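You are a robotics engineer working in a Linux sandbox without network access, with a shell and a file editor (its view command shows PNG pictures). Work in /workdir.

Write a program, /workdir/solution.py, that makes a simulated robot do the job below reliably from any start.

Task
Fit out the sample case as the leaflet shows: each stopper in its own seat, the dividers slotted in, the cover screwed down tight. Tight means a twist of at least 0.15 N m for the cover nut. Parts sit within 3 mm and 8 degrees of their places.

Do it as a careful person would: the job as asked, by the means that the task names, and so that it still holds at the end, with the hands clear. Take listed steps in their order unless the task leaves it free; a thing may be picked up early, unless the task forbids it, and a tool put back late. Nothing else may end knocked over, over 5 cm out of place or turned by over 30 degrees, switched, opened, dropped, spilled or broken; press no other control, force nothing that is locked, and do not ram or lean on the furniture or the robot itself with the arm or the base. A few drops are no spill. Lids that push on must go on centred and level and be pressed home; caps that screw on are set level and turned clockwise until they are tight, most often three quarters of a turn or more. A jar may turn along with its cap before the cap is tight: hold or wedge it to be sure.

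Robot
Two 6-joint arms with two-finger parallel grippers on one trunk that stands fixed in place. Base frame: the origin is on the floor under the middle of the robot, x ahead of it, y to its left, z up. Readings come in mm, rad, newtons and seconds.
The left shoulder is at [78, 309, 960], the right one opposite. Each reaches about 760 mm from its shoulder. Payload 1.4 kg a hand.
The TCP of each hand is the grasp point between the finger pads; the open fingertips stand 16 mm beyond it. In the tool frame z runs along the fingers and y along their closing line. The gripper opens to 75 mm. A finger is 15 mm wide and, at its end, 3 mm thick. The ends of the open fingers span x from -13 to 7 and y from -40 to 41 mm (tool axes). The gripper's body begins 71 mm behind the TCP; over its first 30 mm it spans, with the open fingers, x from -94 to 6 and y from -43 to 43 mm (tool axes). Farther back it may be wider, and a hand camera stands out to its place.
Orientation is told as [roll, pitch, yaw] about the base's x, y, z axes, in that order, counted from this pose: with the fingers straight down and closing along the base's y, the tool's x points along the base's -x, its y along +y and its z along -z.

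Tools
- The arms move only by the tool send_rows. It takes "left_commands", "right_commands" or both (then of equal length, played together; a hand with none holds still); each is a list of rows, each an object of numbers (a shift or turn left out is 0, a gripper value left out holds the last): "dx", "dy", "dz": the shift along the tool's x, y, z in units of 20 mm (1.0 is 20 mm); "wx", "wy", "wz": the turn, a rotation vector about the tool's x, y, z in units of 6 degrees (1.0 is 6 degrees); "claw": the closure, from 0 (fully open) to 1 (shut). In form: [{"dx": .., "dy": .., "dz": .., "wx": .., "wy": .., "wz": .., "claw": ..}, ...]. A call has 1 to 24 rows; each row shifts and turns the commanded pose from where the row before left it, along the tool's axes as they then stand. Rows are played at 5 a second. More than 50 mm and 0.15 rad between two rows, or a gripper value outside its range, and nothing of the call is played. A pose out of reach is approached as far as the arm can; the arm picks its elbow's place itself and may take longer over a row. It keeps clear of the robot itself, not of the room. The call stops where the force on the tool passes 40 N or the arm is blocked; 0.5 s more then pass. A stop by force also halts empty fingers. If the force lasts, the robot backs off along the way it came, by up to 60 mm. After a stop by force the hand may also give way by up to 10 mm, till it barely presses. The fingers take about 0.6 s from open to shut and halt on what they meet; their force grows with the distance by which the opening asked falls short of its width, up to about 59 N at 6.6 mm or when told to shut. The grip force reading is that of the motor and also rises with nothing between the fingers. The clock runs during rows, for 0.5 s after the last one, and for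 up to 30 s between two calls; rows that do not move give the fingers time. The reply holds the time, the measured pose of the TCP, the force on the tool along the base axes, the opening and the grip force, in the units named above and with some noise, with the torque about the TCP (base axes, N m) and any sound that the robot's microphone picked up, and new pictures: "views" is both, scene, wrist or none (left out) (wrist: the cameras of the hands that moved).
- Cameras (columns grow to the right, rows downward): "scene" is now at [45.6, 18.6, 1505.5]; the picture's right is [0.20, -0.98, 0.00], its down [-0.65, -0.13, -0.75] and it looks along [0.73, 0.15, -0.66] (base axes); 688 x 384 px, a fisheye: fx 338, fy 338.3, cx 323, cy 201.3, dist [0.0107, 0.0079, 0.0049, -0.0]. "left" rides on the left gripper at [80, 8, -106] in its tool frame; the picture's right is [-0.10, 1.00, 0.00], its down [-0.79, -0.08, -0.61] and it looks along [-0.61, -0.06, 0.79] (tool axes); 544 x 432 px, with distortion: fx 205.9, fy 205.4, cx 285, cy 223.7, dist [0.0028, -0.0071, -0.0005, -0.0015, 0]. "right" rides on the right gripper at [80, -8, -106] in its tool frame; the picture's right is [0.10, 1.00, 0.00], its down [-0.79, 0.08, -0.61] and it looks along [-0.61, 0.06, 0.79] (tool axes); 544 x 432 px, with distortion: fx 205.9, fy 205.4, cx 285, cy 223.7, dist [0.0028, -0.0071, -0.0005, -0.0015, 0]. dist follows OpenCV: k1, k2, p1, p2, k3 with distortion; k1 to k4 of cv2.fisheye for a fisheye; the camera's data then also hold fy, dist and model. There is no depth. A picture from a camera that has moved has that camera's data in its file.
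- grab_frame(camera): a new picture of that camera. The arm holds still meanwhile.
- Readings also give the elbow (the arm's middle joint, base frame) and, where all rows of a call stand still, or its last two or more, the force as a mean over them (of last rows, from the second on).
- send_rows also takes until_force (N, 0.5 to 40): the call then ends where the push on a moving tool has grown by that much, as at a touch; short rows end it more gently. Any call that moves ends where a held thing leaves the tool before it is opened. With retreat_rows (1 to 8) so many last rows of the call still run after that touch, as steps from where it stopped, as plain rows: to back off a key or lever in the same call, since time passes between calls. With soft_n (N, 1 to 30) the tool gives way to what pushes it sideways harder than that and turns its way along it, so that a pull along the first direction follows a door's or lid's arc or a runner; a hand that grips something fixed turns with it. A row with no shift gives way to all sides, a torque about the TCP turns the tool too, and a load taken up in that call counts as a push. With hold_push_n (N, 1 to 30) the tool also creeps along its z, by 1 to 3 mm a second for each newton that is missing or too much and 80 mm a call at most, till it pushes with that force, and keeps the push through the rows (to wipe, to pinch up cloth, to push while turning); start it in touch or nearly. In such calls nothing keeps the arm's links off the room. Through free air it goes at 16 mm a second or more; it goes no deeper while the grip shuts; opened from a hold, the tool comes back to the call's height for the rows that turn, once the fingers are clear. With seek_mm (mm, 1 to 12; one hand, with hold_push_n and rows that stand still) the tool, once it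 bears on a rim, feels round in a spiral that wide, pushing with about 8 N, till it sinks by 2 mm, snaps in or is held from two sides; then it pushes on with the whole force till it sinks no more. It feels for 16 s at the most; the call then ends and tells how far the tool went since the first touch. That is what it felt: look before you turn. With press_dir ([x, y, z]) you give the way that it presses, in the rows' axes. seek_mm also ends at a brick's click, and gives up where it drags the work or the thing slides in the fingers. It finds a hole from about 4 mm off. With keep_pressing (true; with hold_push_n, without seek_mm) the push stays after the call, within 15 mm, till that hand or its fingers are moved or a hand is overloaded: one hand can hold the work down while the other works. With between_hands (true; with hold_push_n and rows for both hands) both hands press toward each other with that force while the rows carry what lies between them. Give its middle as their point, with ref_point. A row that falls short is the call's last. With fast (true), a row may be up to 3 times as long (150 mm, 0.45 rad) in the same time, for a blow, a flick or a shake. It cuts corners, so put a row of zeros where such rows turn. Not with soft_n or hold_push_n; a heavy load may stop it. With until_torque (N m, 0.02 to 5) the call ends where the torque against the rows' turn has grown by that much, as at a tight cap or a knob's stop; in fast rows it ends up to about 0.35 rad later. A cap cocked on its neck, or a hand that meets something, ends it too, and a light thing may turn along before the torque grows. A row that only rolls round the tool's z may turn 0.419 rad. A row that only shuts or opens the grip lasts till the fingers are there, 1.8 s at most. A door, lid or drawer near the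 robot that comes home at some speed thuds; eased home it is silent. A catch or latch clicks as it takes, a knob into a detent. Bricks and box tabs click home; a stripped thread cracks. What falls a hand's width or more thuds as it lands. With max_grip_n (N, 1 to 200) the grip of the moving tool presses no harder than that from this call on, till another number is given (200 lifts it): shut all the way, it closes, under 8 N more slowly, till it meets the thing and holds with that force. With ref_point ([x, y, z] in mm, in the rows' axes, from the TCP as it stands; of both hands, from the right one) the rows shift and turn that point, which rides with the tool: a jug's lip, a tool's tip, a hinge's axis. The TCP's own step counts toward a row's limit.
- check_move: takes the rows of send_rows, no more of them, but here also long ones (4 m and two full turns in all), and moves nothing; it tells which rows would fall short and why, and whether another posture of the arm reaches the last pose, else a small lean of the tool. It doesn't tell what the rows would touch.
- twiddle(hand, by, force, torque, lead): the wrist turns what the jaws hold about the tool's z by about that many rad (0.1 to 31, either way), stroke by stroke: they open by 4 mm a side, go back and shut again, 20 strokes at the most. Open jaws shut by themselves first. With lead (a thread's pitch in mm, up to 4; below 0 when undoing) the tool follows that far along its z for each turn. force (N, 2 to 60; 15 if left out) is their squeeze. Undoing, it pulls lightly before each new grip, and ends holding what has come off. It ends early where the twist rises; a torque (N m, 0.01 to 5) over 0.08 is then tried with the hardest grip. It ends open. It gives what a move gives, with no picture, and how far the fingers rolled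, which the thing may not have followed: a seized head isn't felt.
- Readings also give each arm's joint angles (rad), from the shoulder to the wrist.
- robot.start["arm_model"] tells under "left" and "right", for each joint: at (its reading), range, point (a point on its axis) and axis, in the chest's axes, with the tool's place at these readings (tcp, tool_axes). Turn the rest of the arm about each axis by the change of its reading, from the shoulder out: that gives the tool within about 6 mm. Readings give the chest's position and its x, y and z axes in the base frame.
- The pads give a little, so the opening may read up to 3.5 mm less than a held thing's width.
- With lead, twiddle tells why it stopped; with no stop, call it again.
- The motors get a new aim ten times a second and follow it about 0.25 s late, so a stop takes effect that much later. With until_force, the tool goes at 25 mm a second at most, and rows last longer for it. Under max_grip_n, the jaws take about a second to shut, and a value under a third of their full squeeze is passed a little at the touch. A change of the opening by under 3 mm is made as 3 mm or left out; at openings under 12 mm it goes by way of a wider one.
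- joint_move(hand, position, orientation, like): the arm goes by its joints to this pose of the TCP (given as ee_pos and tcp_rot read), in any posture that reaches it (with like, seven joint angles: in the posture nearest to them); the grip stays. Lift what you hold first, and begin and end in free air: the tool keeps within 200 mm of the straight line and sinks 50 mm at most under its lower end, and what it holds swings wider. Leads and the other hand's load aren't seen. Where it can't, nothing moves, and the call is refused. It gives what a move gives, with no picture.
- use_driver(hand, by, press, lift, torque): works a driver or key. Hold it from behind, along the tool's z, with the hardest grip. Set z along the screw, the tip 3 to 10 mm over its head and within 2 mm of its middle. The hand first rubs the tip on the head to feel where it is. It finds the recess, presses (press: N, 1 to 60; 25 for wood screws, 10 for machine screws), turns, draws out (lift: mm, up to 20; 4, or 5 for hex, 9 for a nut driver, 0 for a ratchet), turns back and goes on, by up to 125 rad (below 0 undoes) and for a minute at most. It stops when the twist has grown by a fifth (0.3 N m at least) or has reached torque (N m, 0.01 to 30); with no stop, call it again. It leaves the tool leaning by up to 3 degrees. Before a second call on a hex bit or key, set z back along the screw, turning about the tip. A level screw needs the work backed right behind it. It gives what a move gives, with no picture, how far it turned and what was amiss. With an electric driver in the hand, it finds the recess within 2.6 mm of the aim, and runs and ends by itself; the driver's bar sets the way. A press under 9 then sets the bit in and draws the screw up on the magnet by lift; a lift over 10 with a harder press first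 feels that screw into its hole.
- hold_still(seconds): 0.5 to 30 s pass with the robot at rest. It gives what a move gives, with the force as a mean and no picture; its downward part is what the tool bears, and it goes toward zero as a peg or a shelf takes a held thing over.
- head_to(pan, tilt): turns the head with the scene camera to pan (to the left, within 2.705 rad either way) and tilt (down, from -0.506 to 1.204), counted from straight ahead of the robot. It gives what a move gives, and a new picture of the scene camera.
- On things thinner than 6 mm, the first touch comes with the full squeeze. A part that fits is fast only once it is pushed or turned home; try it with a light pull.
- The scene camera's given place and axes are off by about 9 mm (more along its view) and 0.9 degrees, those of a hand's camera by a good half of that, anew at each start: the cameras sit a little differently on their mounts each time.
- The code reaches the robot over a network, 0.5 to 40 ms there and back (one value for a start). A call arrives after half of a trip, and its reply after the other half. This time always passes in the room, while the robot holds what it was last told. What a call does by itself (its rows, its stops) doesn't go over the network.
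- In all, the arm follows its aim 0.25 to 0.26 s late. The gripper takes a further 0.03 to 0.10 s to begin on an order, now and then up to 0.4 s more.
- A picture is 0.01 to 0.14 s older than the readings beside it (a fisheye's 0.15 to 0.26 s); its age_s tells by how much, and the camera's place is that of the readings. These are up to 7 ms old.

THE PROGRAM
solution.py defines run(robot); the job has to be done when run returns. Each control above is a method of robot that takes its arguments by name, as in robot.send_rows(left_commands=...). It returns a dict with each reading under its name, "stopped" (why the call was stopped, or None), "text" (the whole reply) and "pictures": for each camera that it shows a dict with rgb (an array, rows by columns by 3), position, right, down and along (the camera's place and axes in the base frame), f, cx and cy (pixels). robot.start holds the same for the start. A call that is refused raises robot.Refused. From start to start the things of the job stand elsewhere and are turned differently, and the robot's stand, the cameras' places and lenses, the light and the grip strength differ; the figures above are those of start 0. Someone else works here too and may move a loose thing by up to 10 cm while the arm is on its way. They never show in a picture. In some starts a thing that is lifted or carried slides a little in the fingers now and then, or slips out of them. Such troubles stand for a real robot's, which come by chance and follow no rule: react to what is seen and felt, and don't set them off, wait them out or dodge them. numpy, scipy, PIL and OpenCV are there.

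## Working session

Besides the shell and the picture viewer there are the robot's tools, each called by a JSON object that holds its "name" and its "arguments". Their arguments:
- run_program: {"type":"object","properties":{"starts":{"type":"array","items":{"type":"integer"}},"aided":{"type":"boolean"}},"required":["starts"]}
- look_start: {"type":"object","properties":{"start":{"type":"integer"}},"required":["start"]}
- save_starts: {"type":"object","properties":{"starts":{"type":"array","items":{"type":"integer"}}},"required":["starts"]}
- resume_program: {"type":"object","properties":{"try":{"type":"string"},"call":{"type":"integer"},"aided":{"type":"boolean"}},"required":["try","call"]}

Start 0 reads:
t: 0.0
left_ee_pos: [282.2, 427.6, 960.4]
left_tcp_rot: [0.002, 0.018, 0.009]
left_contact_force: [0.5, -0.2, -0.1]
left_moment: [0.01, 0.02, -0.02]
left_grip_width: 75.0
left_grasp_force: 0.0
left_joint angles: [-0.443, 0.105, 0.0, 1.796, 1.257, 1.58, -0.435]
left_elbow: [103.0, 320.2, 1222.8]
right_ee_pos: [235.1, -493.4, 962.1]
right_tcp_rot: [0.0, 0.011, -0.011]
right_contact_force: [0.2, -0.1, -0.3]
right_moment: [0.02, 0.0, 0.0]
right_grip_width: 75.0
right_grasp_force: 0.2
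right_joint angles: [-0.719, 0.087, 0.0, 1.808, 1.253, 1.578, -0.71]
right_elbow: [92.1, -328.0, 1222.8]
chest position: [0.1, -0.1, 960.0]
chest axes: [[1.0, -0.0004, 0.0], [0.0004, 1.0, 0.0], [0.0, 0.0, 1.0]]
head pan, tilt: [0.201, 0.726]
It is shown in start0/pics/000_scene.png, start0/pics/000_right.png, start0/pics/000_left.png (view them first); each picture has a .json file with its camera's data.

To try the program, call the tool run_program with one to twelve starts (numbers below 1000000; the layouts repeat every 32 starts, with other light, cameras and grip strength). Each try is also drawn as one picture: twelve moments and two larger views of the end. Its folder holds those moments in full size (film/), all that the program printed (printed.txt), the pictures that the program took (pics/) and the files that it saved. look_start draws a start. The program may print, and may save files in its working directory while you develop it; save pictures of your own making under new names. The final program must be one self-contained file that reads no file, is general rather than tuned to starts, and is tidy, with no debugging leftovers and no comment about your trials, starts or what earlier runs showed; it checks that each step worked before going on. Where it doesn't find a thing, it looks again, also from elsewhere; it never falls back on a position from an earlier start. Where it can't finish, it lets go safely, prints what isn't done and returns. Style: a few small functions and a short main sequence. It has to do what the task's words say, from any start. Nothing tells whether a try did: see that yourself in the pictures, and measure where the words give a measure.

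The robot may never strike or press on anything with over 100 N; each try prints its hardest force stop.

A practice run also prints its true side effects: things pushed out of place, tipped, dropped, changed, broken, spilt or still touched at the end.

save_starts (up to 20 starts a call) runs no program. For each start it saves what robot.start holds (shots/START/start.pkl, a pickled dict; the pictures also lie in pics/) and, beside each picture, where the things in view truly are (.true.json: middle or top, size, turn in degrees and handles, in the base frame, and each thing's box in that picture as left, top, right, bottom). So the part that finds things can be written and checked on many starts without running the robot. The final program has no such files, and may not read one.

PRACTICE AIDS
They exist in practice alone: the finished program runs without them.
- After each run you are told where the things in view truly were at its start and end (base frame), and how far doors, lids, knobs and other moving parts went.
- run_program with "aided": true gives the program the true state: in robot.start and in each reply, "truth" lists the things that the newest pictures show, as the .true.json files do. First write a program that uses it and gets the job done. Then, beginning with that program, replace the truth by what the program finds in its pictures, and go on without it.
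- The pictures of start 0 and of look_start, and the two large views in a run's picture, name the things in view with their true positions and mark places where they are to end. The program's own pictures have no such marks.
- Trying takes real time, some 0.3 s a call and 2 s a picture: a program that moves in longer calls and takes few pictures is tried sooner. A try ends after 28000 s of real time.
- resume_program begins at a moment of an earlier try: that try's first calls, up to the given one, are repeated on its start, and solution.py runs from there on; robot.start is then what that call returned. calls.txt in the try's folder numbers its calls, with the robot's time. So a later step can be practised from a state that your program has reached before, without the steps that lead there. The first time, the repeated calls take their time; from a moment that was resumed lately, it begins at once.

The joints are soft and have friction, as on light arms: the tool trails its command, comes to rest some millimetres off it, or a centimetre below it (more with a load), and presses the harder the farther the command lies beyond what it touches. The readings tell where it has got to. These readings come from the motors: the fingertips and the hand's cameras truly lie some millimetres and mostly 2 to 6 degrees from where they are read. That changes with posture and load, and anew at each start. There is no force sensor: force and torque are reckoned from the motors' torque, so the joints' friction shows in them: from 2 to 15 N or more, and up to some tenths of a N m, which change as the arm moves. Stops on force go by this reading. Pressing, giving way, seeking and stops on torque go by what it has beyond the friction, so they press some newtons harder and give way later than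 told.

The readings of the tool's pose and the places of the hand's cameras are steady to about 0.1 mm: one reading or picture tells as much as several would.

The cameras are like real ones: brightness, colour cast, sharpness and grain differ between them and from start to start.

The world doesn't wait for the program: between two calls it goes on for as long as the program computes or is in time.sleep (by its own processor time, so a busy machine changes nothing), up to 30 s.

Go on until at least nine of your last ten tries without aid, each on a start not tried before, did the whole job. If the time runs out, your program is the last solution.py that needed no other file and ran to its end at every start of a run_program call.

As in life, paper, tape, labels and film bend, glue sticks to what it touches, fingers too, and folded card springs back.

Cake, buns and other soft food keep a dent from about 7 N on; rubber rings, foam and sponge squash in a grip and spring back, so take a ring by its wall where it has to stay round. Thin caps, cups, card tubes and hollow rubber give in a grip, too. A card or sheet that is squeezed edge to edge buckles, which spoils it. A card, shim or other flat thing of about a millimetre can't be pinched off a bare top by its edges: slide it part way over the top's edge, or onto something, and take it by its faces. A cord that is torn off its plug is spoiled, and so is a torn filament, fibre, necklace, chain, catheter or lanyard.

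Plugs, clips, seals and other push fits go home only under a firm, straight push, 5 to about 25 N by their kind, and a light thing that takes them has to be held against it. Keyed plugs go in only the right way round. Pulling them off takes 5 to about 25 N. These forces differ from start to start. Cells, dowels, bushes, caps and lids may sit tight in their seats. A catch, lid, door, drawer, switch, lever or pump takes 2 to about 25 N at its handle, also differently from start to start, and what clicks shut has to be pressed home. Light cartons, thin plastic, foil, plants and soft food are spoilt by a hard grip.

```bash
cd /workdir; ls -laR . | head -50; cat start0/pics/*.json; nproc; free -g; python3 -V
```

```text
.:
total 16
drwxr-xr-x  4 agent agent 4096 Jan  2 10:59 .
drwxr-xr-x 22 root  root  4096 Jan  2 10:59 ..
drwxr-xr-x  2 agent agent 4096 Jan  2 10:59 pics
drwxr-xr-x  3 agent agent 4096 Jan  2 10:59 start0

./pics:
total 8
drwxr-xr-x 2 agent agent 4096 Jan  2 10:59 .
drwxr-xr-x 4 agent agent 4096 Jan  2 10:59 ..

./start0:
total 12
drwxr-xr-x 3 agent agent 4096 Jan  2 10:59 .
drwxr-xr-x 4 agent agent 4096 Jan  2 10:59 ..
drwxr-xr-x 2 agent agent 4096 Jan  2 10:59 pics

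./start0/pics:
total 1084
drwxr-xr-x 2 agent agent   4096 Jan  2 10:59 .
drwxr-xr-x 3 agent agent   4096 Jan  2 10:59 ..
-rw-r--r-- 1 agent agent    275 Jan  1  1970 000_left.json
-rw-r--r-- 1 agent agent 335483 Jan  1  1970 000_left.png
-rw-r--r-- 1 agent agent    273 Jan  1  1970 000_right.json
-rw-r--r-- 1 agent agent 331149 Jan  1  1970 000_right.png
-rw-r--r-- 1 agent agent    265 Jan  1  1970 000_scene.json
-rw-r--r-- 1 agent agent 420879 Jan  1  1970 000_scene.png
{"position": [203.9, 434.6, 1067.9], "right": [0.0892, 0.996, -0.0005], "down": [0.7988, -0.0712, 0.5973], "along": [0.595, -0.0536, -0.802], "f": 205.9, "cx": 285.0, "cy": 223.7, "fy": 205.4, "dist": [0.0028, -0.0071, -0.0005, -0.0015, 0], "model": "radial", "age_s": 0.037}{"position": [158.0, -499.8, 1067.5], "right": [-0.0871, 0.9962, 0.0], "down": [0.7945, 0.0694, 0.6033], "along": [0.601, 0.0525, -0.7976], "f": 205.9, "cx": 285.0, "cy": 223.7, "fy": 205.4, "dist": [0.0028, -0.0071, -0.0005, -0.0015, 0], "model": "radial", "age_s": 0.048}{"position": [45.6, 18.6, 1505.5], "right": [0.1992, -0.98, 0.0], "down": [-0.6502, -0.1322, -0.7481], "along": [0.7331, 0.1491, -0.6635], "f": 338.0, "cx": 323.0, "cy": 201.3, "fy": 338.3, "dist": [0.0107, 0.0079, 0.0049, -0.0], "model": "fisheye", "age_s": 0.192}2
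               total        used        free      shared  buff/cache   available
Mem:               3           0           3           0           0           3
Swap:              0           0           0
Python 3.13.15
```

View /workdir/start0/pics/000_scene.png

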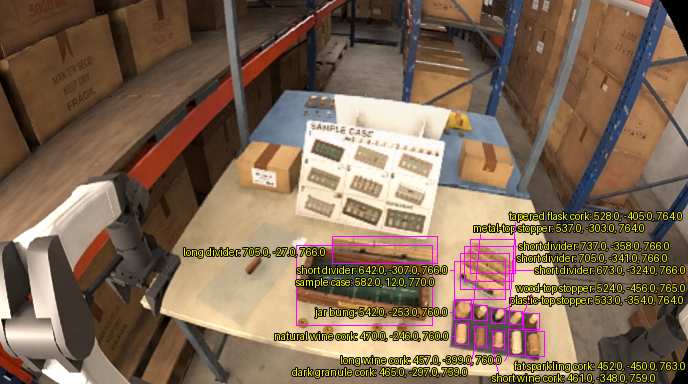

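View /workdir/start0/pics/000_right.png

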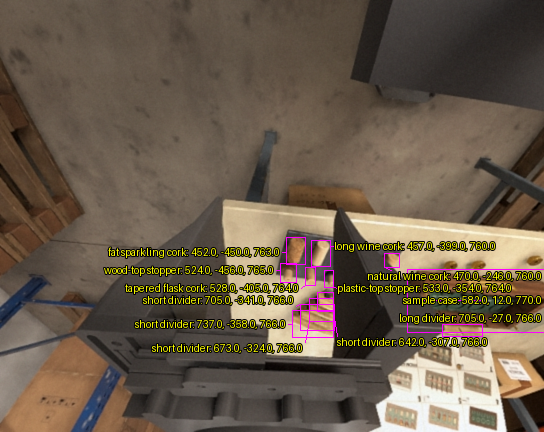

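View /workdir/start0/pics/000_left.png

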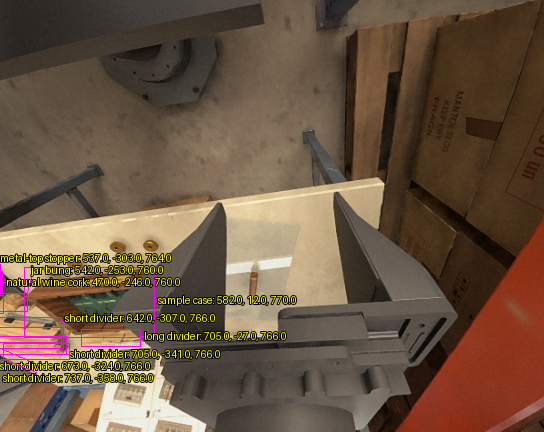

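{"name": "save_starts", "arguments": {"starts": [0,1,2,3,4,5,6,7,8,9,10,11,12,13,14,15,16,17,18,19]}}

```text
shots/0: start.pkl, pics/000_scene.true.json, pics/000_right.true.json, pics/000_left.true.json
shots/1: start.pkl, pics/000_scene.true.json, pics/000_right.true.json, pics/000_left.true.json
shots/2: start.pkl, pics/000_scene.true.json, pics/000_right.true.json, pics/000_left.true.json
shots/3: start.pkl, pics/000_scene.true.json, pics/000_right.true.json, pics/000_left.true.json
shots/4: start.pkl, pics/000_scene.true.json, pics/000_right.true.json, pics/000_left.true.json
shots/5: start.pkl, pics/000_scene.true.json, pics/000_right.true.json, pics/000_left.true.json
shots/6: start.pkl, pics/000_scene.true.json, pics/000_right.true.json, pics/000_left.true.json
shots/7: start.pkl, pics/000_scene.true.json, pics/000_right.true.json, pics/000_left.true.json
shots/8: start.pkl, pics/000_scene.true.json, pics/000_right.true.json, pics/000_left.true.json
shots/9: start.pkl, pics/000_scene.true.json, pics/000_right.true.json, pics/000_left.true.json
shots/10: start.pkl, pics/000_scene.true.json, pics/000_right.true.json, pics/000_left.true.json
shots/11: start.pkl, pics/000_scene.true.json, pics/000_right.true.json, pics/000_left.true.json
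shots/12: start.pkl, pics/000_scene.true.json, pics/000_right.true.json, pics/000_left.true.json
shots/13: start.pkl, pics/000_scene.true.json, pics/000_right.true.json, pics/000_left.true.json
shots/14: start.pkl, pics/000_scene.true.json, pics/000_right.true.json, pics/000_left.true.json
shots/15: start.pkl, pics/000_scene.true.json, pics/000_right.true.json, pics/000_left.true.json
shots/16: start.pkl, pics/000_scene.true.json, pics/000_right.true.json, pics/000_left.true.json
shots/17: start.pkl, pics/000_scene.true.json, pics/000_right.true.json, pics/000_left.true.json
shots/18: start.pkl, pics/000_scene.true.json, pics/000_right.true.json, pics/000_left.true.json
shots/19: start.pkl, pics/000_scene.true.json, pics/000_right.true.json, pics/000_left.true.json
```

{"name": "look_start", "arguments": {"start": 1}}

```text
t: 0.0
left_ee_pos: [263.1, 74.2, 991.7]
left_tcp_rot: [0.002, -0.002, -0.009]
left_contact_force: [0.7, 0.4, -0.1]
left_moment: [0.02, 0.0, 0.02]
left_grip_width: 75.0
left_grasp_force: 0.1
left_joint angles: [0.742, 0.241, 0.0, 1.508, 1.393, 1.573, 0.735]
left_elbow: [120.8, 243.9, 1215.9]
right_ee_pos: [228.5, -504.1, 963.0]
right_tcp_rot: [-0.007, -0.001, -0.012]
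right_contact_force: [-0.4, 0.5, 0.6]
right_moment: [0.01, 0.01, 0.01]
right_grip_width: 75.0
right_grasp_force: 0.1
right_joint angles: [-0.763, 0.084, 0.0, 1.805, 1.246, 1.574, -0.752]
right_elbow: [90.0, -328.9, 1222.9]
chest position: [0.1, -0.0, 959.7]
chest axes: [[1.0, -0.0004, 0.0], [0.0004, 1.0, 0.0], [0.0, 0.0, 1.0]]
head pan, tilt: [-0.195, 0.62]
pictures: runs/002_start1/pics/000_scene.png, runs/002_start1/pics/000_right.png, runs/002_start1/pics/000_left.png
```

```bash
cd /workdir; ls -R shots/0 runs; cat shots/0/pics/000_scene.true.json; python3 -c "
import pickle
d=pickle.load(open('shots/0/start.pkl','rb'))
for k,v in d.items():
    if k!='pictures': print(k, v)
print({k:{a:(b if a!='rgb' else b.shape) for a,b in v.items()} for k,v in d['pictures'].items()})
"; pip list 2>/dev/null
```

```text
runs:
002_start1

runs/002_start1:
pics

runs/002_start1/pics:
000_left.json
000_left.png
000_right.json
000_right.png
000_scene.json
000_scene.png

shots/0:
pics
start.pkl

shots/0/pics:
000_left.json
000_left.png
000_left.true.json
000_right.json
000_right.png
000_right.true.json
000_scene.json
000_scene.png
000_scene.true.json
{"time_s": 0.0, "things": [{"name": "sample case", "centre": [582.0, 12.0, 770.0], "size": [332.0, 156.0, 60.0], "yaw": -90.0, "tilt": 0, "foot_top_z": [740.0, 800.0], "box": [296, 245, 432, 325]}, {"name": "long wine cork", "centre": [457.0, -399.0, 760.0], "size": [25.0, 25.0, 54.0], "yaw": -95.0, "tilt": 90, "foot_top_z": [748.0, 773.0], "box": [508, 329, 525, 355]}, {"name": "natural wine cork", "centre": [470.0, -246.0, 760.0], "size": [24.0, 24.0, 45.0], "yaw": -95.0, "tilt": 90, "foot_top_z": [748.0, 772.0], "box": [455, 323, 468, 344]}, {"name": "fat sparkling cork", "centre": [452.0, -450.0, 763.0], "size": [30.0, 30.0, 48.0], "yaw":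 -95.0, "tilt": 90, "foot_top_z": [748.0, 778.0], "box": [525, 331, 544, 356]}, {"name": "dark granule cork", "centre": [465.0, -297.0, 759.0], "size": [23.0, 23.0, 44.0], "yaw": -95.0, "tilt": 90, "foot_top_z": [748.0, 771.0], "box": [474, 326, 486, 347]}, {"name": "short wine cork", "centre": [461.0, -348.0, 759.0], "size": [22.0, 22.0, 33.0], "yaw": -95.0, "tilt": 90, "foot_top_z": [748.0, 770.0], "box": [492, 331, 504, 349]}, {"name": "plastic-top stopper", "centre": [533.0, -354.0, 764.0], "size": [29.0, 29.0, 32.0], "yaw": -95.0, "tilt": 0, "foot_top_z": [748.0, 780.0], "box": [491, 308, 505, 323]}, {"name": "wood-top stopper", "centre": [524.0, -456.0, 765.0], "size": [34.0, 34.0, 34.0], "yaw": -95.0, "tilt": 0, "foot_top_z": [748.0, 782.0], "box": [523, 313, 539, 329]}, {"name": "jar bung", "centre": [542.0, -253.0, 760.0], "size": [40.0, 40.0, 25.0], "yaw": -95.0, "tilt": 0, "foot_top_z": [748.0, 773.0], "box": [454, 300, 471, 319]}, {"name": "metal-top stopper", "centre": [537.0, -303.0, 764.0], "size": [31.0, 31.0, 33.0], "yaw": -95.0, "tilt": 0, "foot_top_z": [748.0, 781.0], "box": [473, 305, 487, 320]}, {"name": "tapered flask cork", "centre": [528.0, -405.0, 764.0], "size": [22.0, 22.0, 33.0], "yaw": -95.0, "tilt": 0, "foot_top_z": [748.0, 781.0], "box": [509, 311, 522, 324]}, {"name": "long divider", "centre": [705.0, -27.0, 766.0], "size": [303.0, 4.0, 37.0], "yaw": -88.0, "tilt": 0, "foot_top_z": [748.0, 785.0], "box": [332, 236, 437, 263]}, {"name": "short divider", "centre": [642.0, -307.0, 766.0], "size": [143.0, 4.0, 37.0], "yaw": -118.0, "tilt": 0, "foot_top_z": [748.0, 785.0], "box": [454, 261, 505, 299]}, {"name": "short divider", "centre": [673.0, -324.0, 766.0], "size": [143.0, 4.0, 37.0], "yaw": -118.0, "tilt": 0, "foot_top_z": [748.0, 785.0],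 "box": [460, 253, 509, 289]}, {"name": "short divider", "centre": [705.0, -341.0, 766.0], "size": [143.0, 4.0, 37.0], "yaw": -118.0, "tilt": 0, "foot_top_z": [748.0, 785.0], "box": [464, 246, 513, 281]}, {"name": "short divider", "centre": [737.0, -358.0, 766.0], "size": [143.0, 4.0, 37.0], "yaw": -118.0, "tilt": 0, "foot_top_z": [748.0, 785.0], "box": [470, 239, 515, 273]}]}stopped None
text t: 0.0
left_ee_pos: [282.2, 427.6, 960.4]
left_tcp_rot: [0.002, 0.018, 0.009]
left_contact_force: [0.5, -0.2, -0.1]
left_moment: [0.01, 0.02, -0.02]
left_grip_width: 75.0
left_grasp_force: 0.0
left_joint angles: [-0.443, 0.105, 0.0, 1.796, 1.257, 1.58, -0.435]
left_elbow: [103.0, 320.2, 1222.8]
right_ee_pos: [235.1, -493.4, 962.1]
right_tcp_rot: [0.0, 0.011, -0.011]
right_contact_force: [0.2, -0.1, -0.3]
right_moment: [0.02, 0.0, 0.0]
right_grip_width: 75.0
right_grasp_force: 0.2
right_joint angles: [-0.719, 0.087, 0.0, 1.808, 1.253, 1.578, -0.71]
right_elbow: [92.1, -328.0, 1222.8]
chest position: [0.1, -0.1, 960.0]
chest axes: [[1.0, -0.0004, 0.0], [0.0004, 1.0, 0.0], [0.0, 0.0, 1.0]]
head pan, tilt: [0.201, 0.726]
t 0.0
left_ee_pos [282.2, 427.6, 960.4]
left_tcp_rot [0.002, 0.018, 0.009]
left_contact_force [0.5, -0.2, -0.1]
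left_moment [0.01, 0.02, -0.02]
left_grip_width 75.0
left_grasp_force 0.0
left_joint angles [-0.443, 0.105, 0.0, 1.796, 1.257, 1.58, -0.435]
left_elbow [103.0, 320.2, 1222.8]
right_ee_pos [235.1, -493.4, 962.1]
right_tcp_rot [0.0, 0.011, -0.011]
right_contact_force [0.2, -0.1, -0.3]
right_moment [0.02, 0.0, 0.0]
right_grip_width 75.0
right_grasp_force 0.2
right_joint angles [-0.719, 0.087, 0.0, 1.808, 1.253, 1.578, -0.71]
right_elbow [92.1, -328.0, 1222.8]
chest position [0.1, -0.1, 960.0]
chest axes [[1.0, -0.0004, 0.0], [0.0004, 1.0, 0.0], [0.0, 0.0, 1.0]]
head pan, tilt [0.201, 0.726]
arm_model {'left': {'at': [-0.44366, 0.10472, 0.0, 1.79612, 1.25576, 1.5797, -0.43476], 'range': [[-2.58309, 3.01942], [-1.53589, 2.05949], [0.0, 0.0], [0.03491, 3.05433], [-1.53589, 1.53589], [0.03491, 3.10669], [-2.05949, 2.05949]], 'point': [[60.0, 300.0, -40.9], [78.1, 308.6, 0.0], [78.1, 308.6, 0.0], [103.0, 320.4, 262.6], [329.9, 428.3, 239.9], [364.5, 444.8, 165.3], [328.3, 427.9, 130.6]], 'axis': [[0.0, 0.0, -1.0], [-0.4293, 0.9032, 0.0], [0.0, 0.0, 0.0], [-0.4293, 0.9032, 0.0], [-0.4293, 0.9032, 0.0], [0.9031, 0.4293, -0.015], [0.0174, -0.0015, 0.9998]], 'slides': [False, False, False, False, False, False, False], 'tcp': [282.0, 427.7, 0.4], 'tool_axes': [[-0.9998, -0.0088, 0.0173], [-0.0088, 1.0, 0.0017], [-0.0174, 0.0015, -0.9998]]}, 'right': {'at': [-0.71942, 0.08744, 0.0, 1.80746, 1.25384, 1.57778, -0.70948], 'range': [[-2.58309, 3.01942], [-1.53589, 2.05949], [0.0, 0.0], [0.03491, 3.05433], [-1.53589, 1.53589], [0.03491, 3.10669], [-2.05949, 2.05949]], 'point': [[60.0, -300.0, -40.9], [75.1, -313.2, 0.0], [75.1, -313.2, 0.0], [92.4, -328.4, 263.0], [281.5, -494.0, 241.8], [310.8, -519.7, 167.5], [280.7, -493.7, 132.5]], 'axis': [[0.0, 0.0, 1.0], [0.659, 0.7522, 0.0], [0.0,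 0.0, 0.0], [0.659, 0.7522, 0.0], [0.659, 0.7522, 0.0], [-0.7521, 0.659, 0.0072], [-0.01, -0.0005, -1.0]], 'slides': [False, False, False, False, False, False, False], 'tcp': [235.4, -493.3, 2.0], 'tool_axes': [[-0.9999, 0.01, 0.01], [0.0099, 1.0, -0.0006], [-0.01, -0.0005, -1.0]]}}
{'scene': {'position': array([  45.6,   18.6, 1505.5]), 'right': array([ 0.1992, -0.98  ,  0.    ]), 'down': array([-0.6502, -0.1322, -0.7481]), 'along': array([ 0.7331,  0.1491, -0.6635]), 'f': 338.0, 'cx': 323.0, 'cy': 201.3, 'fy': 338.3, 'dist': array([ 0.0107,  0.0079,  0.0049, -0.    ]), 'model': 'fisheye', 'age_s': 0.192, 'rgb': (384, 688, 3)}, 'right': {'position': array([ 158. , -499.8, 1067.5]), 'right': array([-0.0871,  0.9962,  0.    ]), 'down': array([0.7945, 0.0694, 0.6033]), 'along': array([ 0.601 ,  0.0525, -0.7976]), 'f': 205.9, 'cx': 285.0, 'cy': 223.7, 'fy': 205.4, 'dist': array([ 0.0028, -0.0071, -0.0005, -0.0015,  0.    ]), 'model': 'radial', 'age_s': 0.048, 'rgb': (432, 544, 3)}, 'left': {'position': array([ 203.9,  434.6, 1067.9]), 'right': array([ 8.92e-02,  9.96e-01, -5.00e-04]), 'down': array([ 0.7988, -0.0712,  0.5973]), 'along': array([ 0.595 , -0.0536, -0.802 ]), 'f': 205.9, 'cx': 285.0, 'cy': 223.7, 'fy': 205.4, 'dist': array([ 0.0028, -0.0071, -0.0005, -0.0015,  0.    ]), 'model': 'radial', 'age_s': 0.037, 'rgb': (432, 544, 3)}}
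```

View /workdir/runs/002_start1/pics/000_scene.png

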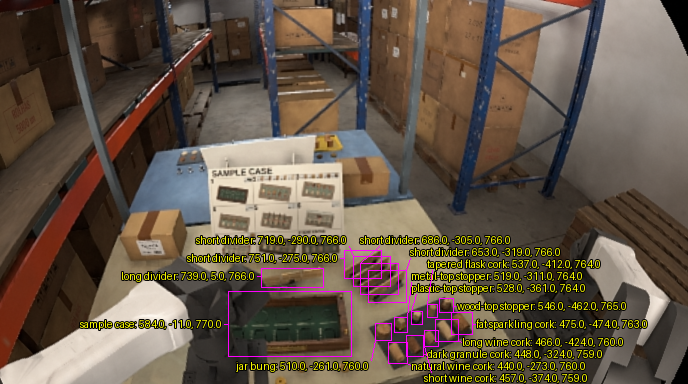

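```bash
cd /workdir; mkdir -p tmp; python3 -c "
import cv2,numpy as np
im=cv2.imread('shots/0/pics/000_scene.png')
c=im[110:384,170:590]
cv2.imwrite('tmp/a.png',cv2.resize(c,None,fx=3.5,fy=3.5,interpolation=cv2.INTER_CUBIC))
ims=[cv2.imread(f'shots/{i}/pics/000_scene.png') for i in range(1,10)]
cv2.imwrite('tmp/b.png',np.vstack([np.hstack(ims[i*3:i*3+3]) for i in range(3)]))
"
```

```text
(no output)
```

View /workdir/tmp/a.png

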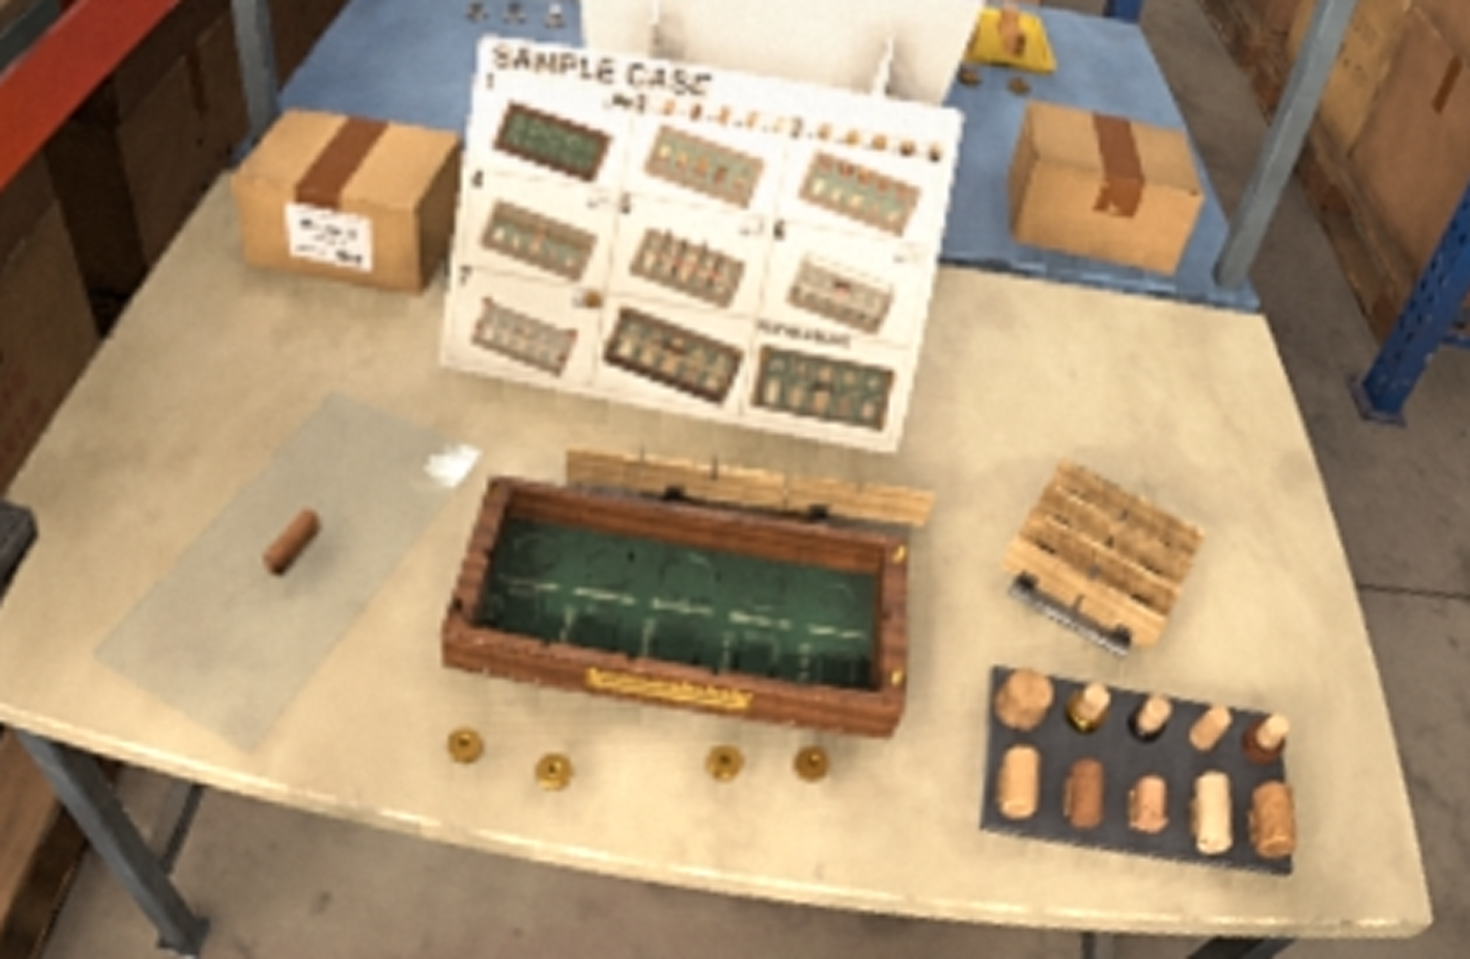

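View /workdir/tmp/b.png

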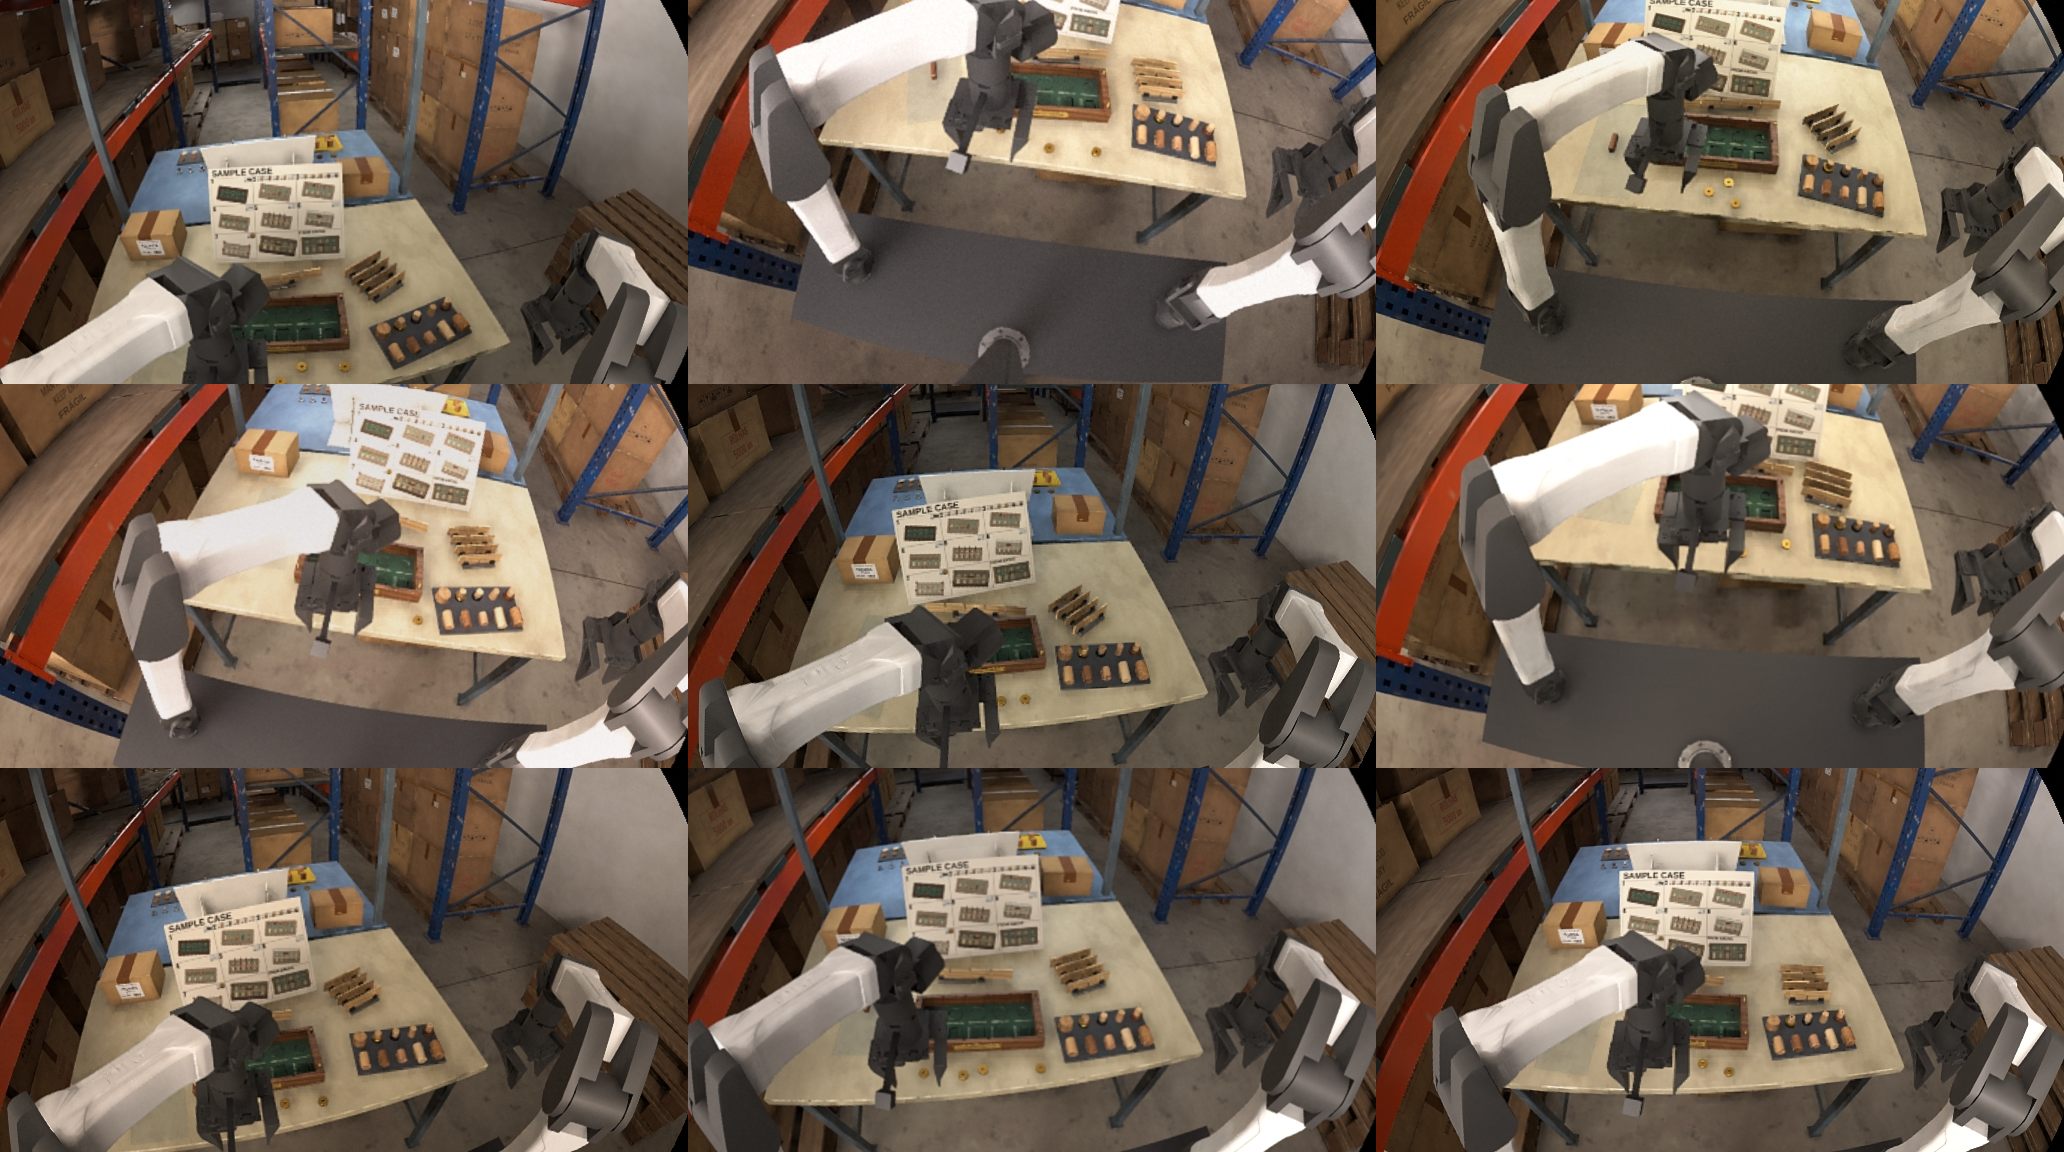

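{"name": "save_starts", "arguments": {"starts": [20,21,22,23,24,25,26,27,28,29,30,31]}}

```text
shots/20: start.pkl, pics/000_scene.true.json, pics/000_right.true.json, pics/000_left.true.json
shots/21: start.pkl, pics/000_scene.true.json, pics/000_right.true.json, pics/000_left.true.json
shots/22: start.pkl, pics/000_scene.true.json, pics/000_right.true.json, pics/000_left.true.json
shots/23: start.pkl, pics/000_scene.true.json, pics/000_right.true.json, pics/000_left.true.json
shots/24: start.pkl, pics/000_scene.true.json, pics/000_right.true.json, pics/000_left.true.json
shots/25: start.pkl, pics/000_scene.true.json, pics/000_right.true.json, pics/000_left.true.json
shots/26: start.pkl, pics/000_scene.true.json, pics/000_right.true.json, pics/000_left.true.json
shots/27: start.pkl, pics/000_scene.true.json, pics/000_right.true.json, pics/000_left.true.json
shots/28: start.pkl, pics/000_scene.true.json, pics/000_right.true.json, pics/000_left.true.json
shots/29: start.pkl, pics/000_scene.true.json, pics/000_right.true.json, pics/000_left.true.json
shots/30: start.pkl, pics/000_scene.true.json, pics/000_right.true.json, pics/000_left.true.json
shots/31: start.pkl, pics/000_scene.true.json, pics/000_right.true.json, pics/000_left.true.json
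```

```bash
cd /workdir; python3 -c "
import json,pickle,glob
for s in range(32):
    d=pickle.load(open(f'shots/{s}/start.pkl','rb'))
    T={}
    for c in ['scene','left','right']:
        for t in json.load(open(f'shots/{s}/pics/000_{c}.true.json'))['things']:
            T[(t['name'],tuple(t['centre']))]=t
    names=set(k[0] for k in T)
    def g(n):
        r=[t for k,t in T.items() if k[0]==n]
        return ' '.join('%d,%d,%d@%d'%(*t['centre'],t['yaw']) for t in r[:1])
    print(s,'case',g('sample case'),'| long',g('long divider'),'| short',g('short divider'),'| bung',g('jar bung'),'| fat',g('fat sparkling cork'),'|',len(T), [n for n in names if 'cover' in n or 'nut' in n], [int(x) for x in d['left_ee_pos']], [int(x) for x in d['right_ee_pos']])
"; pip list 2>/dev/null; python3 -c "import cv2,scipy,numpy;print(cv2.__version__,scipy.__version__,numpy.__version__)"; python3 -c "import matplotlib; print(matplotlib.__version__)"; which gcc
```

```text
0 case 582,12,770@-90 | long 705,-27,766@-88 | short 642,-307,766@-118 | bung 542,-253,760@-95 | fat 452,-450,763@-95 | 16 [] [282, 427, 960] [235, -493, 962]
1 case 584,-11,770@-97 | long 739,5,766@-88 | short 653,-319,766@-66 | bung 510,-261,760@-80 | fat 475,-474,763@-80 | 16 [] [263, 74, 991] [228, -504, 963]
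2 case 587,-11,770@-84 | long 730,-31,766@-79 | short 651,-339,766@-83 | bung 568,-277,760@-93 | fat 485,-477,763@-93 | 16 [] [262, 65, 992] [226, -499, 992]
3 case 594,18,770@-89 | long 746,-13,766@-84 | short 659,-354,766@-56 | bung 560,-246,760@-99 | fat 456,-436,763@-99 | 16 [] [320, 100, 964] [237, -490, 962]
4 case 562,15,770@-91 | long 753,-19,766@-99 | short 649,-330,766@-75 | bung 506,-214,760@-79 | fat 473,-428,763@-79 | 16 [] [268, 43, 965] [233, -495, 962]
5 case 601,17,770@-88 | long 740,25,766@-98 | short 670,-311,766@-57 | bung 563,-211,760@-94 | fat 476,-409,763@-94 | 16 [] [261, 61, 967] [238, -487, 962]
6 case 585,3,770@-90 | long 722,-48,766@-95 | short 628,-289,766@-102 | bung 546,-270,760@-91 | fat 470,-472,763@-91 | 16 [] [270, 34, 986] [231, -502, 961]
7 case 566,14,770@-93 | long 723,39,766@-96 | short 709,-335,766@-72 | bung 572,-274,760@-99 | fat 470,-465,763@-99 | 16 [] [269, 38, 965] [228, -499, 962]
8 case 569,-4,770@-95 | long 743,31,766@-99 | short 658,-331,766@-77 | bung 531,-231,760@-91 | fat 454,-433,763@-91 | 16 [] [313, 104, 964] [230, -495, 963]
9 case 577,6,770@-95 | long 728,42,766@-97 | short 643,-354,766@-95 | bung 554,-232,760@-88 | fat 490,-438,763@-88 | 16 [] [267, 56, 990] [235, -496, 961]
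10 case 586,7,770@-85 | long 737,11,766@-91 | short 658,-303,766@-69 | bung 523,-219,760@-89 | fat 455,-425,763@-89 | 16 [] [268, 50, 964] [236, -495, 961]
11 case 597,-14,770@-92 | long 740,32,766@-88 | short 638,-309,766@-116 | bung 545,-232,760@-94 | fat 460,-431,763@-94 | 16 [] [269, 43, 965] [317, -233, 1013]
12 case 579,3,770@-84 | long 725,5,766@-92 | short 666,-319,766@-106 | bung 536,-240,760@-94 | fat 450,-439,763@-94 | 16 [] [262, 65, 964] [232, -494, 962]
13 case 584,-2,770@-80 | long 738,-28,766@-92 | short 691,-279,766@-114 | bung 508,-241,760@-76 | fat 487,-457,763@-76 | 16 [] [321, 87, 964] [233, -495, 961]
14 case 602,-10,770@-93 | long 743,12,766@-86 | short 652,-310,766@-64 | bung 563,-272,760@-90 | fat 491,-476,763@-90 | 16 [] [269, 38, 965] [343, -252, 963]
15 case 594,14,770@-95 | long 731,50,766@-95 | short 640,-288,766@-118 | bung 512,-241,760@-89 | fat 443,-446,763@-89 | 16 [] [262, 80, 1000] [234, -499, 961]
16 case 578,9,770@-97 | long 734,-48,766@-96 | short 683,-312,766@-123 | bung 558,-250,760@-96 | fat 467,-446,763@-96 | 16 [] [266, 58, 965] [234, -494, 962]
17 case 609,-7,770@-91 | long 732,43,766@-97 | short 665,-343,766@-64 | bung 552,-278,760@-95 | fat 463,-476,763@-95 | 16 [] [265, 54, 966] [228, -496, 986]
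18 case 569,4,770@-90 | long 683,7,766@-90 | short 671,-339,766@-71 | bung 535,-224,760@-93 | fat 451,-423,763@-93 | 16 [] [262, 66, 964] [335, -253, 963]
19 case 577,6,770@-89 | long 755,-12,766@-93 | short 649,-337,766@-103 | bung 512,-239,760@-88 | fat 447,-445,763@-88 | 16 [] [316, 98, 965] [231, -494, 962]
20 case 595,-10,770@-84 | long 725,0,766@-90 | short 651,-299,766@-84 | bung 554,-231,760@-94 | fat 468,-429,763@-94 | 16 [] [282, 426, 962] [235, -491, 961]
21 case 597,3,770@-88 | long 732,-20,766@-96 | short 619,-274,766@-82 | bung 534,-219,760@-93 | fat 451,-418,763@-93 | 16 [] [253, 92, 1021] [236, -492, 1012]
22 case 583,-5,770@-97 | long 750,-28,766@-100 | short 641,-278,766@-105 | bung 550,-237,760@-100 | fat 445,-426,763@-100 | 16 [] [261, 69, 1010] [325, -222, 994]
23 case 567,3,770@-92 | long 726,-68,766@-81 | short 699,-364,766@-54 | bung 524,-231,760@-70 | fat 527,-447,763@-70 | 16 [] [265, 69, 1001] [229, -497, 1003]
24 case 578,6,770@-92 | long 725,38,766@-95 | short 664,-295,766@-98 | bung 549,-240,760@-94 | fat 462,-437,763@-94 | 16 [] [266, 46, 965] [235, -499, 962]
25 case 594,-5,770@-84 | long 748,0,766@-94 | short 657,-272,766@-80 | bung 538,-271,760@-98 | fat 439,-464,763@-98 | 16 [] [283, 428, 992] [238, -497, 962]
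26 case 603,9,770@-89 | long 748,-54,766@-100 | short 668,-314,766@-96 | bung 545,-261,760@-90 | fat 472,-465,763@-90 | 16 [] [318, 104, 963] [232, -493, 962]
27 case 587,6,770@-93 | long 721,-41,766@-80 | short 676,-289,766@-88 | bung 506,-217,760@-86 | fat 447,-425,763@-86 | 16 [] [268, 46, 965] [334, -207, 964]
28 case 578,-8,770@-83 | long 749,30,766@-82 | short 634,-329,766@-106 | bung 517,-233,760@-90 | fat 444,-437,763@-90 | 16 [] [269, 44, 966] [234, -497, 987]
29 case 587,-11,770@-90 | long 750,-16,766@-85 | short 644,-293,766@-90 | bung 516,-250,760@-84 | fat 464,-460,763@-84 | 16 [] [257, 82, 1016] [229, -500, 995]
30 case 582,1,770@-95 | long 709,10,766@-90 | short 626,-283,766@-75 | bung 512,-231,760@-84 | fat 464,-442,763@-84 | 16 [] [264, 57, 1002] [233, -495, 962]
31 case 573,-2,770@-89 | long 702,-105,766@-97 | short 662,-363,766@-81 | bung 566,-211,760@-88 | fat 499,-416,763@-88 | 16 [] [268, 43, 966] [234, -494, 1018]
4.12.0 1.16.1 2.3.5Traceback (most recent call last):
  File "<string>", line 1, in <module>
    import matplotlib; print(matplotlib.__version__)
    ^^^^^^^^^^^^^^^^^
ModuleNotFoundError: No module named 'matplotlib'
which: no gcc in (/usr/local/sbin:/usr/local/bin:/usr/sbin:/usr/bin:/sbin:/bin)
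```

```bash
mkdir -p /workdir/dev && cd /workdir && cat > dev/base.py <<'EOF'
import numpy as np, cv2, pickle, time, os
from scipy.spatial.transform import Rotation as Rot
DOWN = np.diag([-1.0, 1.0, -1.0])
def rpy2R(rpy): return Rot.from_euler('xyz', rpy).as_matrix() @ DOWN
def R2rpy(R): return Rot.from_matrix(R @ DOWN.T).as_euler('xyz')
def ori(yaw=0, pitch=0, roll=0): return rpy2R(np.radians([roll, pitch, yaw]))
LOG=[]
class Arm:
    def __init__(s, robot, side):
        s.robot, s.side = robot, side
        s.take(robot.start)
    def take(s, r):
        s.r = r
        s.p = np.array(r[s.side+'_ee_pos'], float); s.R = rpy2R(r[s.side+'_tcp_rot'])
        s.f = np.array(r[s.side+'_contact_force']); s.w = r[s.side+'_grip_width']
        LOG.append({k:v for k,v in r.items() if k!='pictures'})
        return r
    def rows(s, p0, R0, p1, R1, step=30, turn=0.12, claw=None):
        rv = Rot.from_matrix(R0.T @ R1).as_rotvec()
        n = int(max(1, np.ceil(np.linalg.norm(p1-p0)/step), np.ceil(np.linalg.norm(rv)/turn)))
        out=[]; R=R0
        for i in range(n):
            d = R.T @ (p1-p0)/n/20; w = np.degrees(rv/n)/6
            row=dict(dx=d[0],dy=d[1],dz=d[2],wx=w[0],wy=w[1],wz=w[2])
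            row={k:float(v) for k,v in row.items()}
            if claw is not None: row['claw']=claw
            out.append(row); R = R @ Rot.from_rotvec(rv/n).as_matrix()
        return out
    def send(s, rows, **kw):
        for i in range(0,len(rows),24):
            r = s.take(s.robot.send_rows(**{s.side+'_commands': rows[i:i+24]}, **kw))
            if r['stopped']: print('STOP', r['stopped']); break
        return r
    def go(s, p, R, **kw):
        p=np.array(p,float)
        r = s.send(s.rows(s.p, s.R, p, R), **kw)
        print(s.side,'go',p,'err',np.round(s.p-p,1),np.round(np.degrees(Rot.from_matrix(s.R@R.T).as_rotvec()),2),'f',s.f)
        return r
    def shot(s, name=None, cam=None):
        r = s.robot.grab_frame(camera=cam or s.side)
        if name: pickle.dump(r, open(name+'.pkl','wb'))
        return r
EOF
cat > dev/e1.py <<'EOF'
def run(robot):
    L, R = Arm(robot,'left'), Arm(robot,'right')
    print(os.getcwd(), os.listdir('.'))
    print([m for m in dir(robot) if not m.startswith('_')])
    r=R.go([450,-200,1000], ori(0)); print(r['text'])
    r=R.send([{}]); print(R.p)
    r=R.send([{}]); print(R.p)
    r=R.shot('s0'); print(r['text']); print(r.keys()); print(r.get('truth'))
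    R.go([560,0,900], ori(0)); R.shot('s1')
    R.go([560,0,850], ori(0)); R.shot('s2')
    R.go([580,0,850], ori(0,25)); R.shot('s3')
    R.go([600,0,900], ori(0)); 
    R.go([700,0,900], ori(0,-15)); R.shot('s4')
    R.go([740,0,880], ori(0,-20)); R.shot('s5')
    R.go([740,-100,880], ori(0,-20)); R.shot('s6')
    R.go([740,-100,950], ori(0,-20)); R.shot('s7')
    R.go([740,0,950], ori(0,-20)); R.shot('s8')
    R.go([500,-350,900], ori(0)); R.shot('s9')
    R.go([500,-350,830], ori(0)); R.shot('s10')
    R.go([670,-330,850], ori(0)); R.shot('s11')
    r=robot.head_to(pan=0,tilt=0.85); pickle.dump(r,open('h0.pkl','wb'))
    L.go([550,330,900], ori(0)); L.shot('s12')
    L.go([450,100,900], ori(0)); L.go([440,60,810], ori(0)); L.shot('s13')
    L.go([450,100,900], ori(0))
EOF
cat dev/base.py dev/e1.py > solution.py
```

```text
(no output)
```

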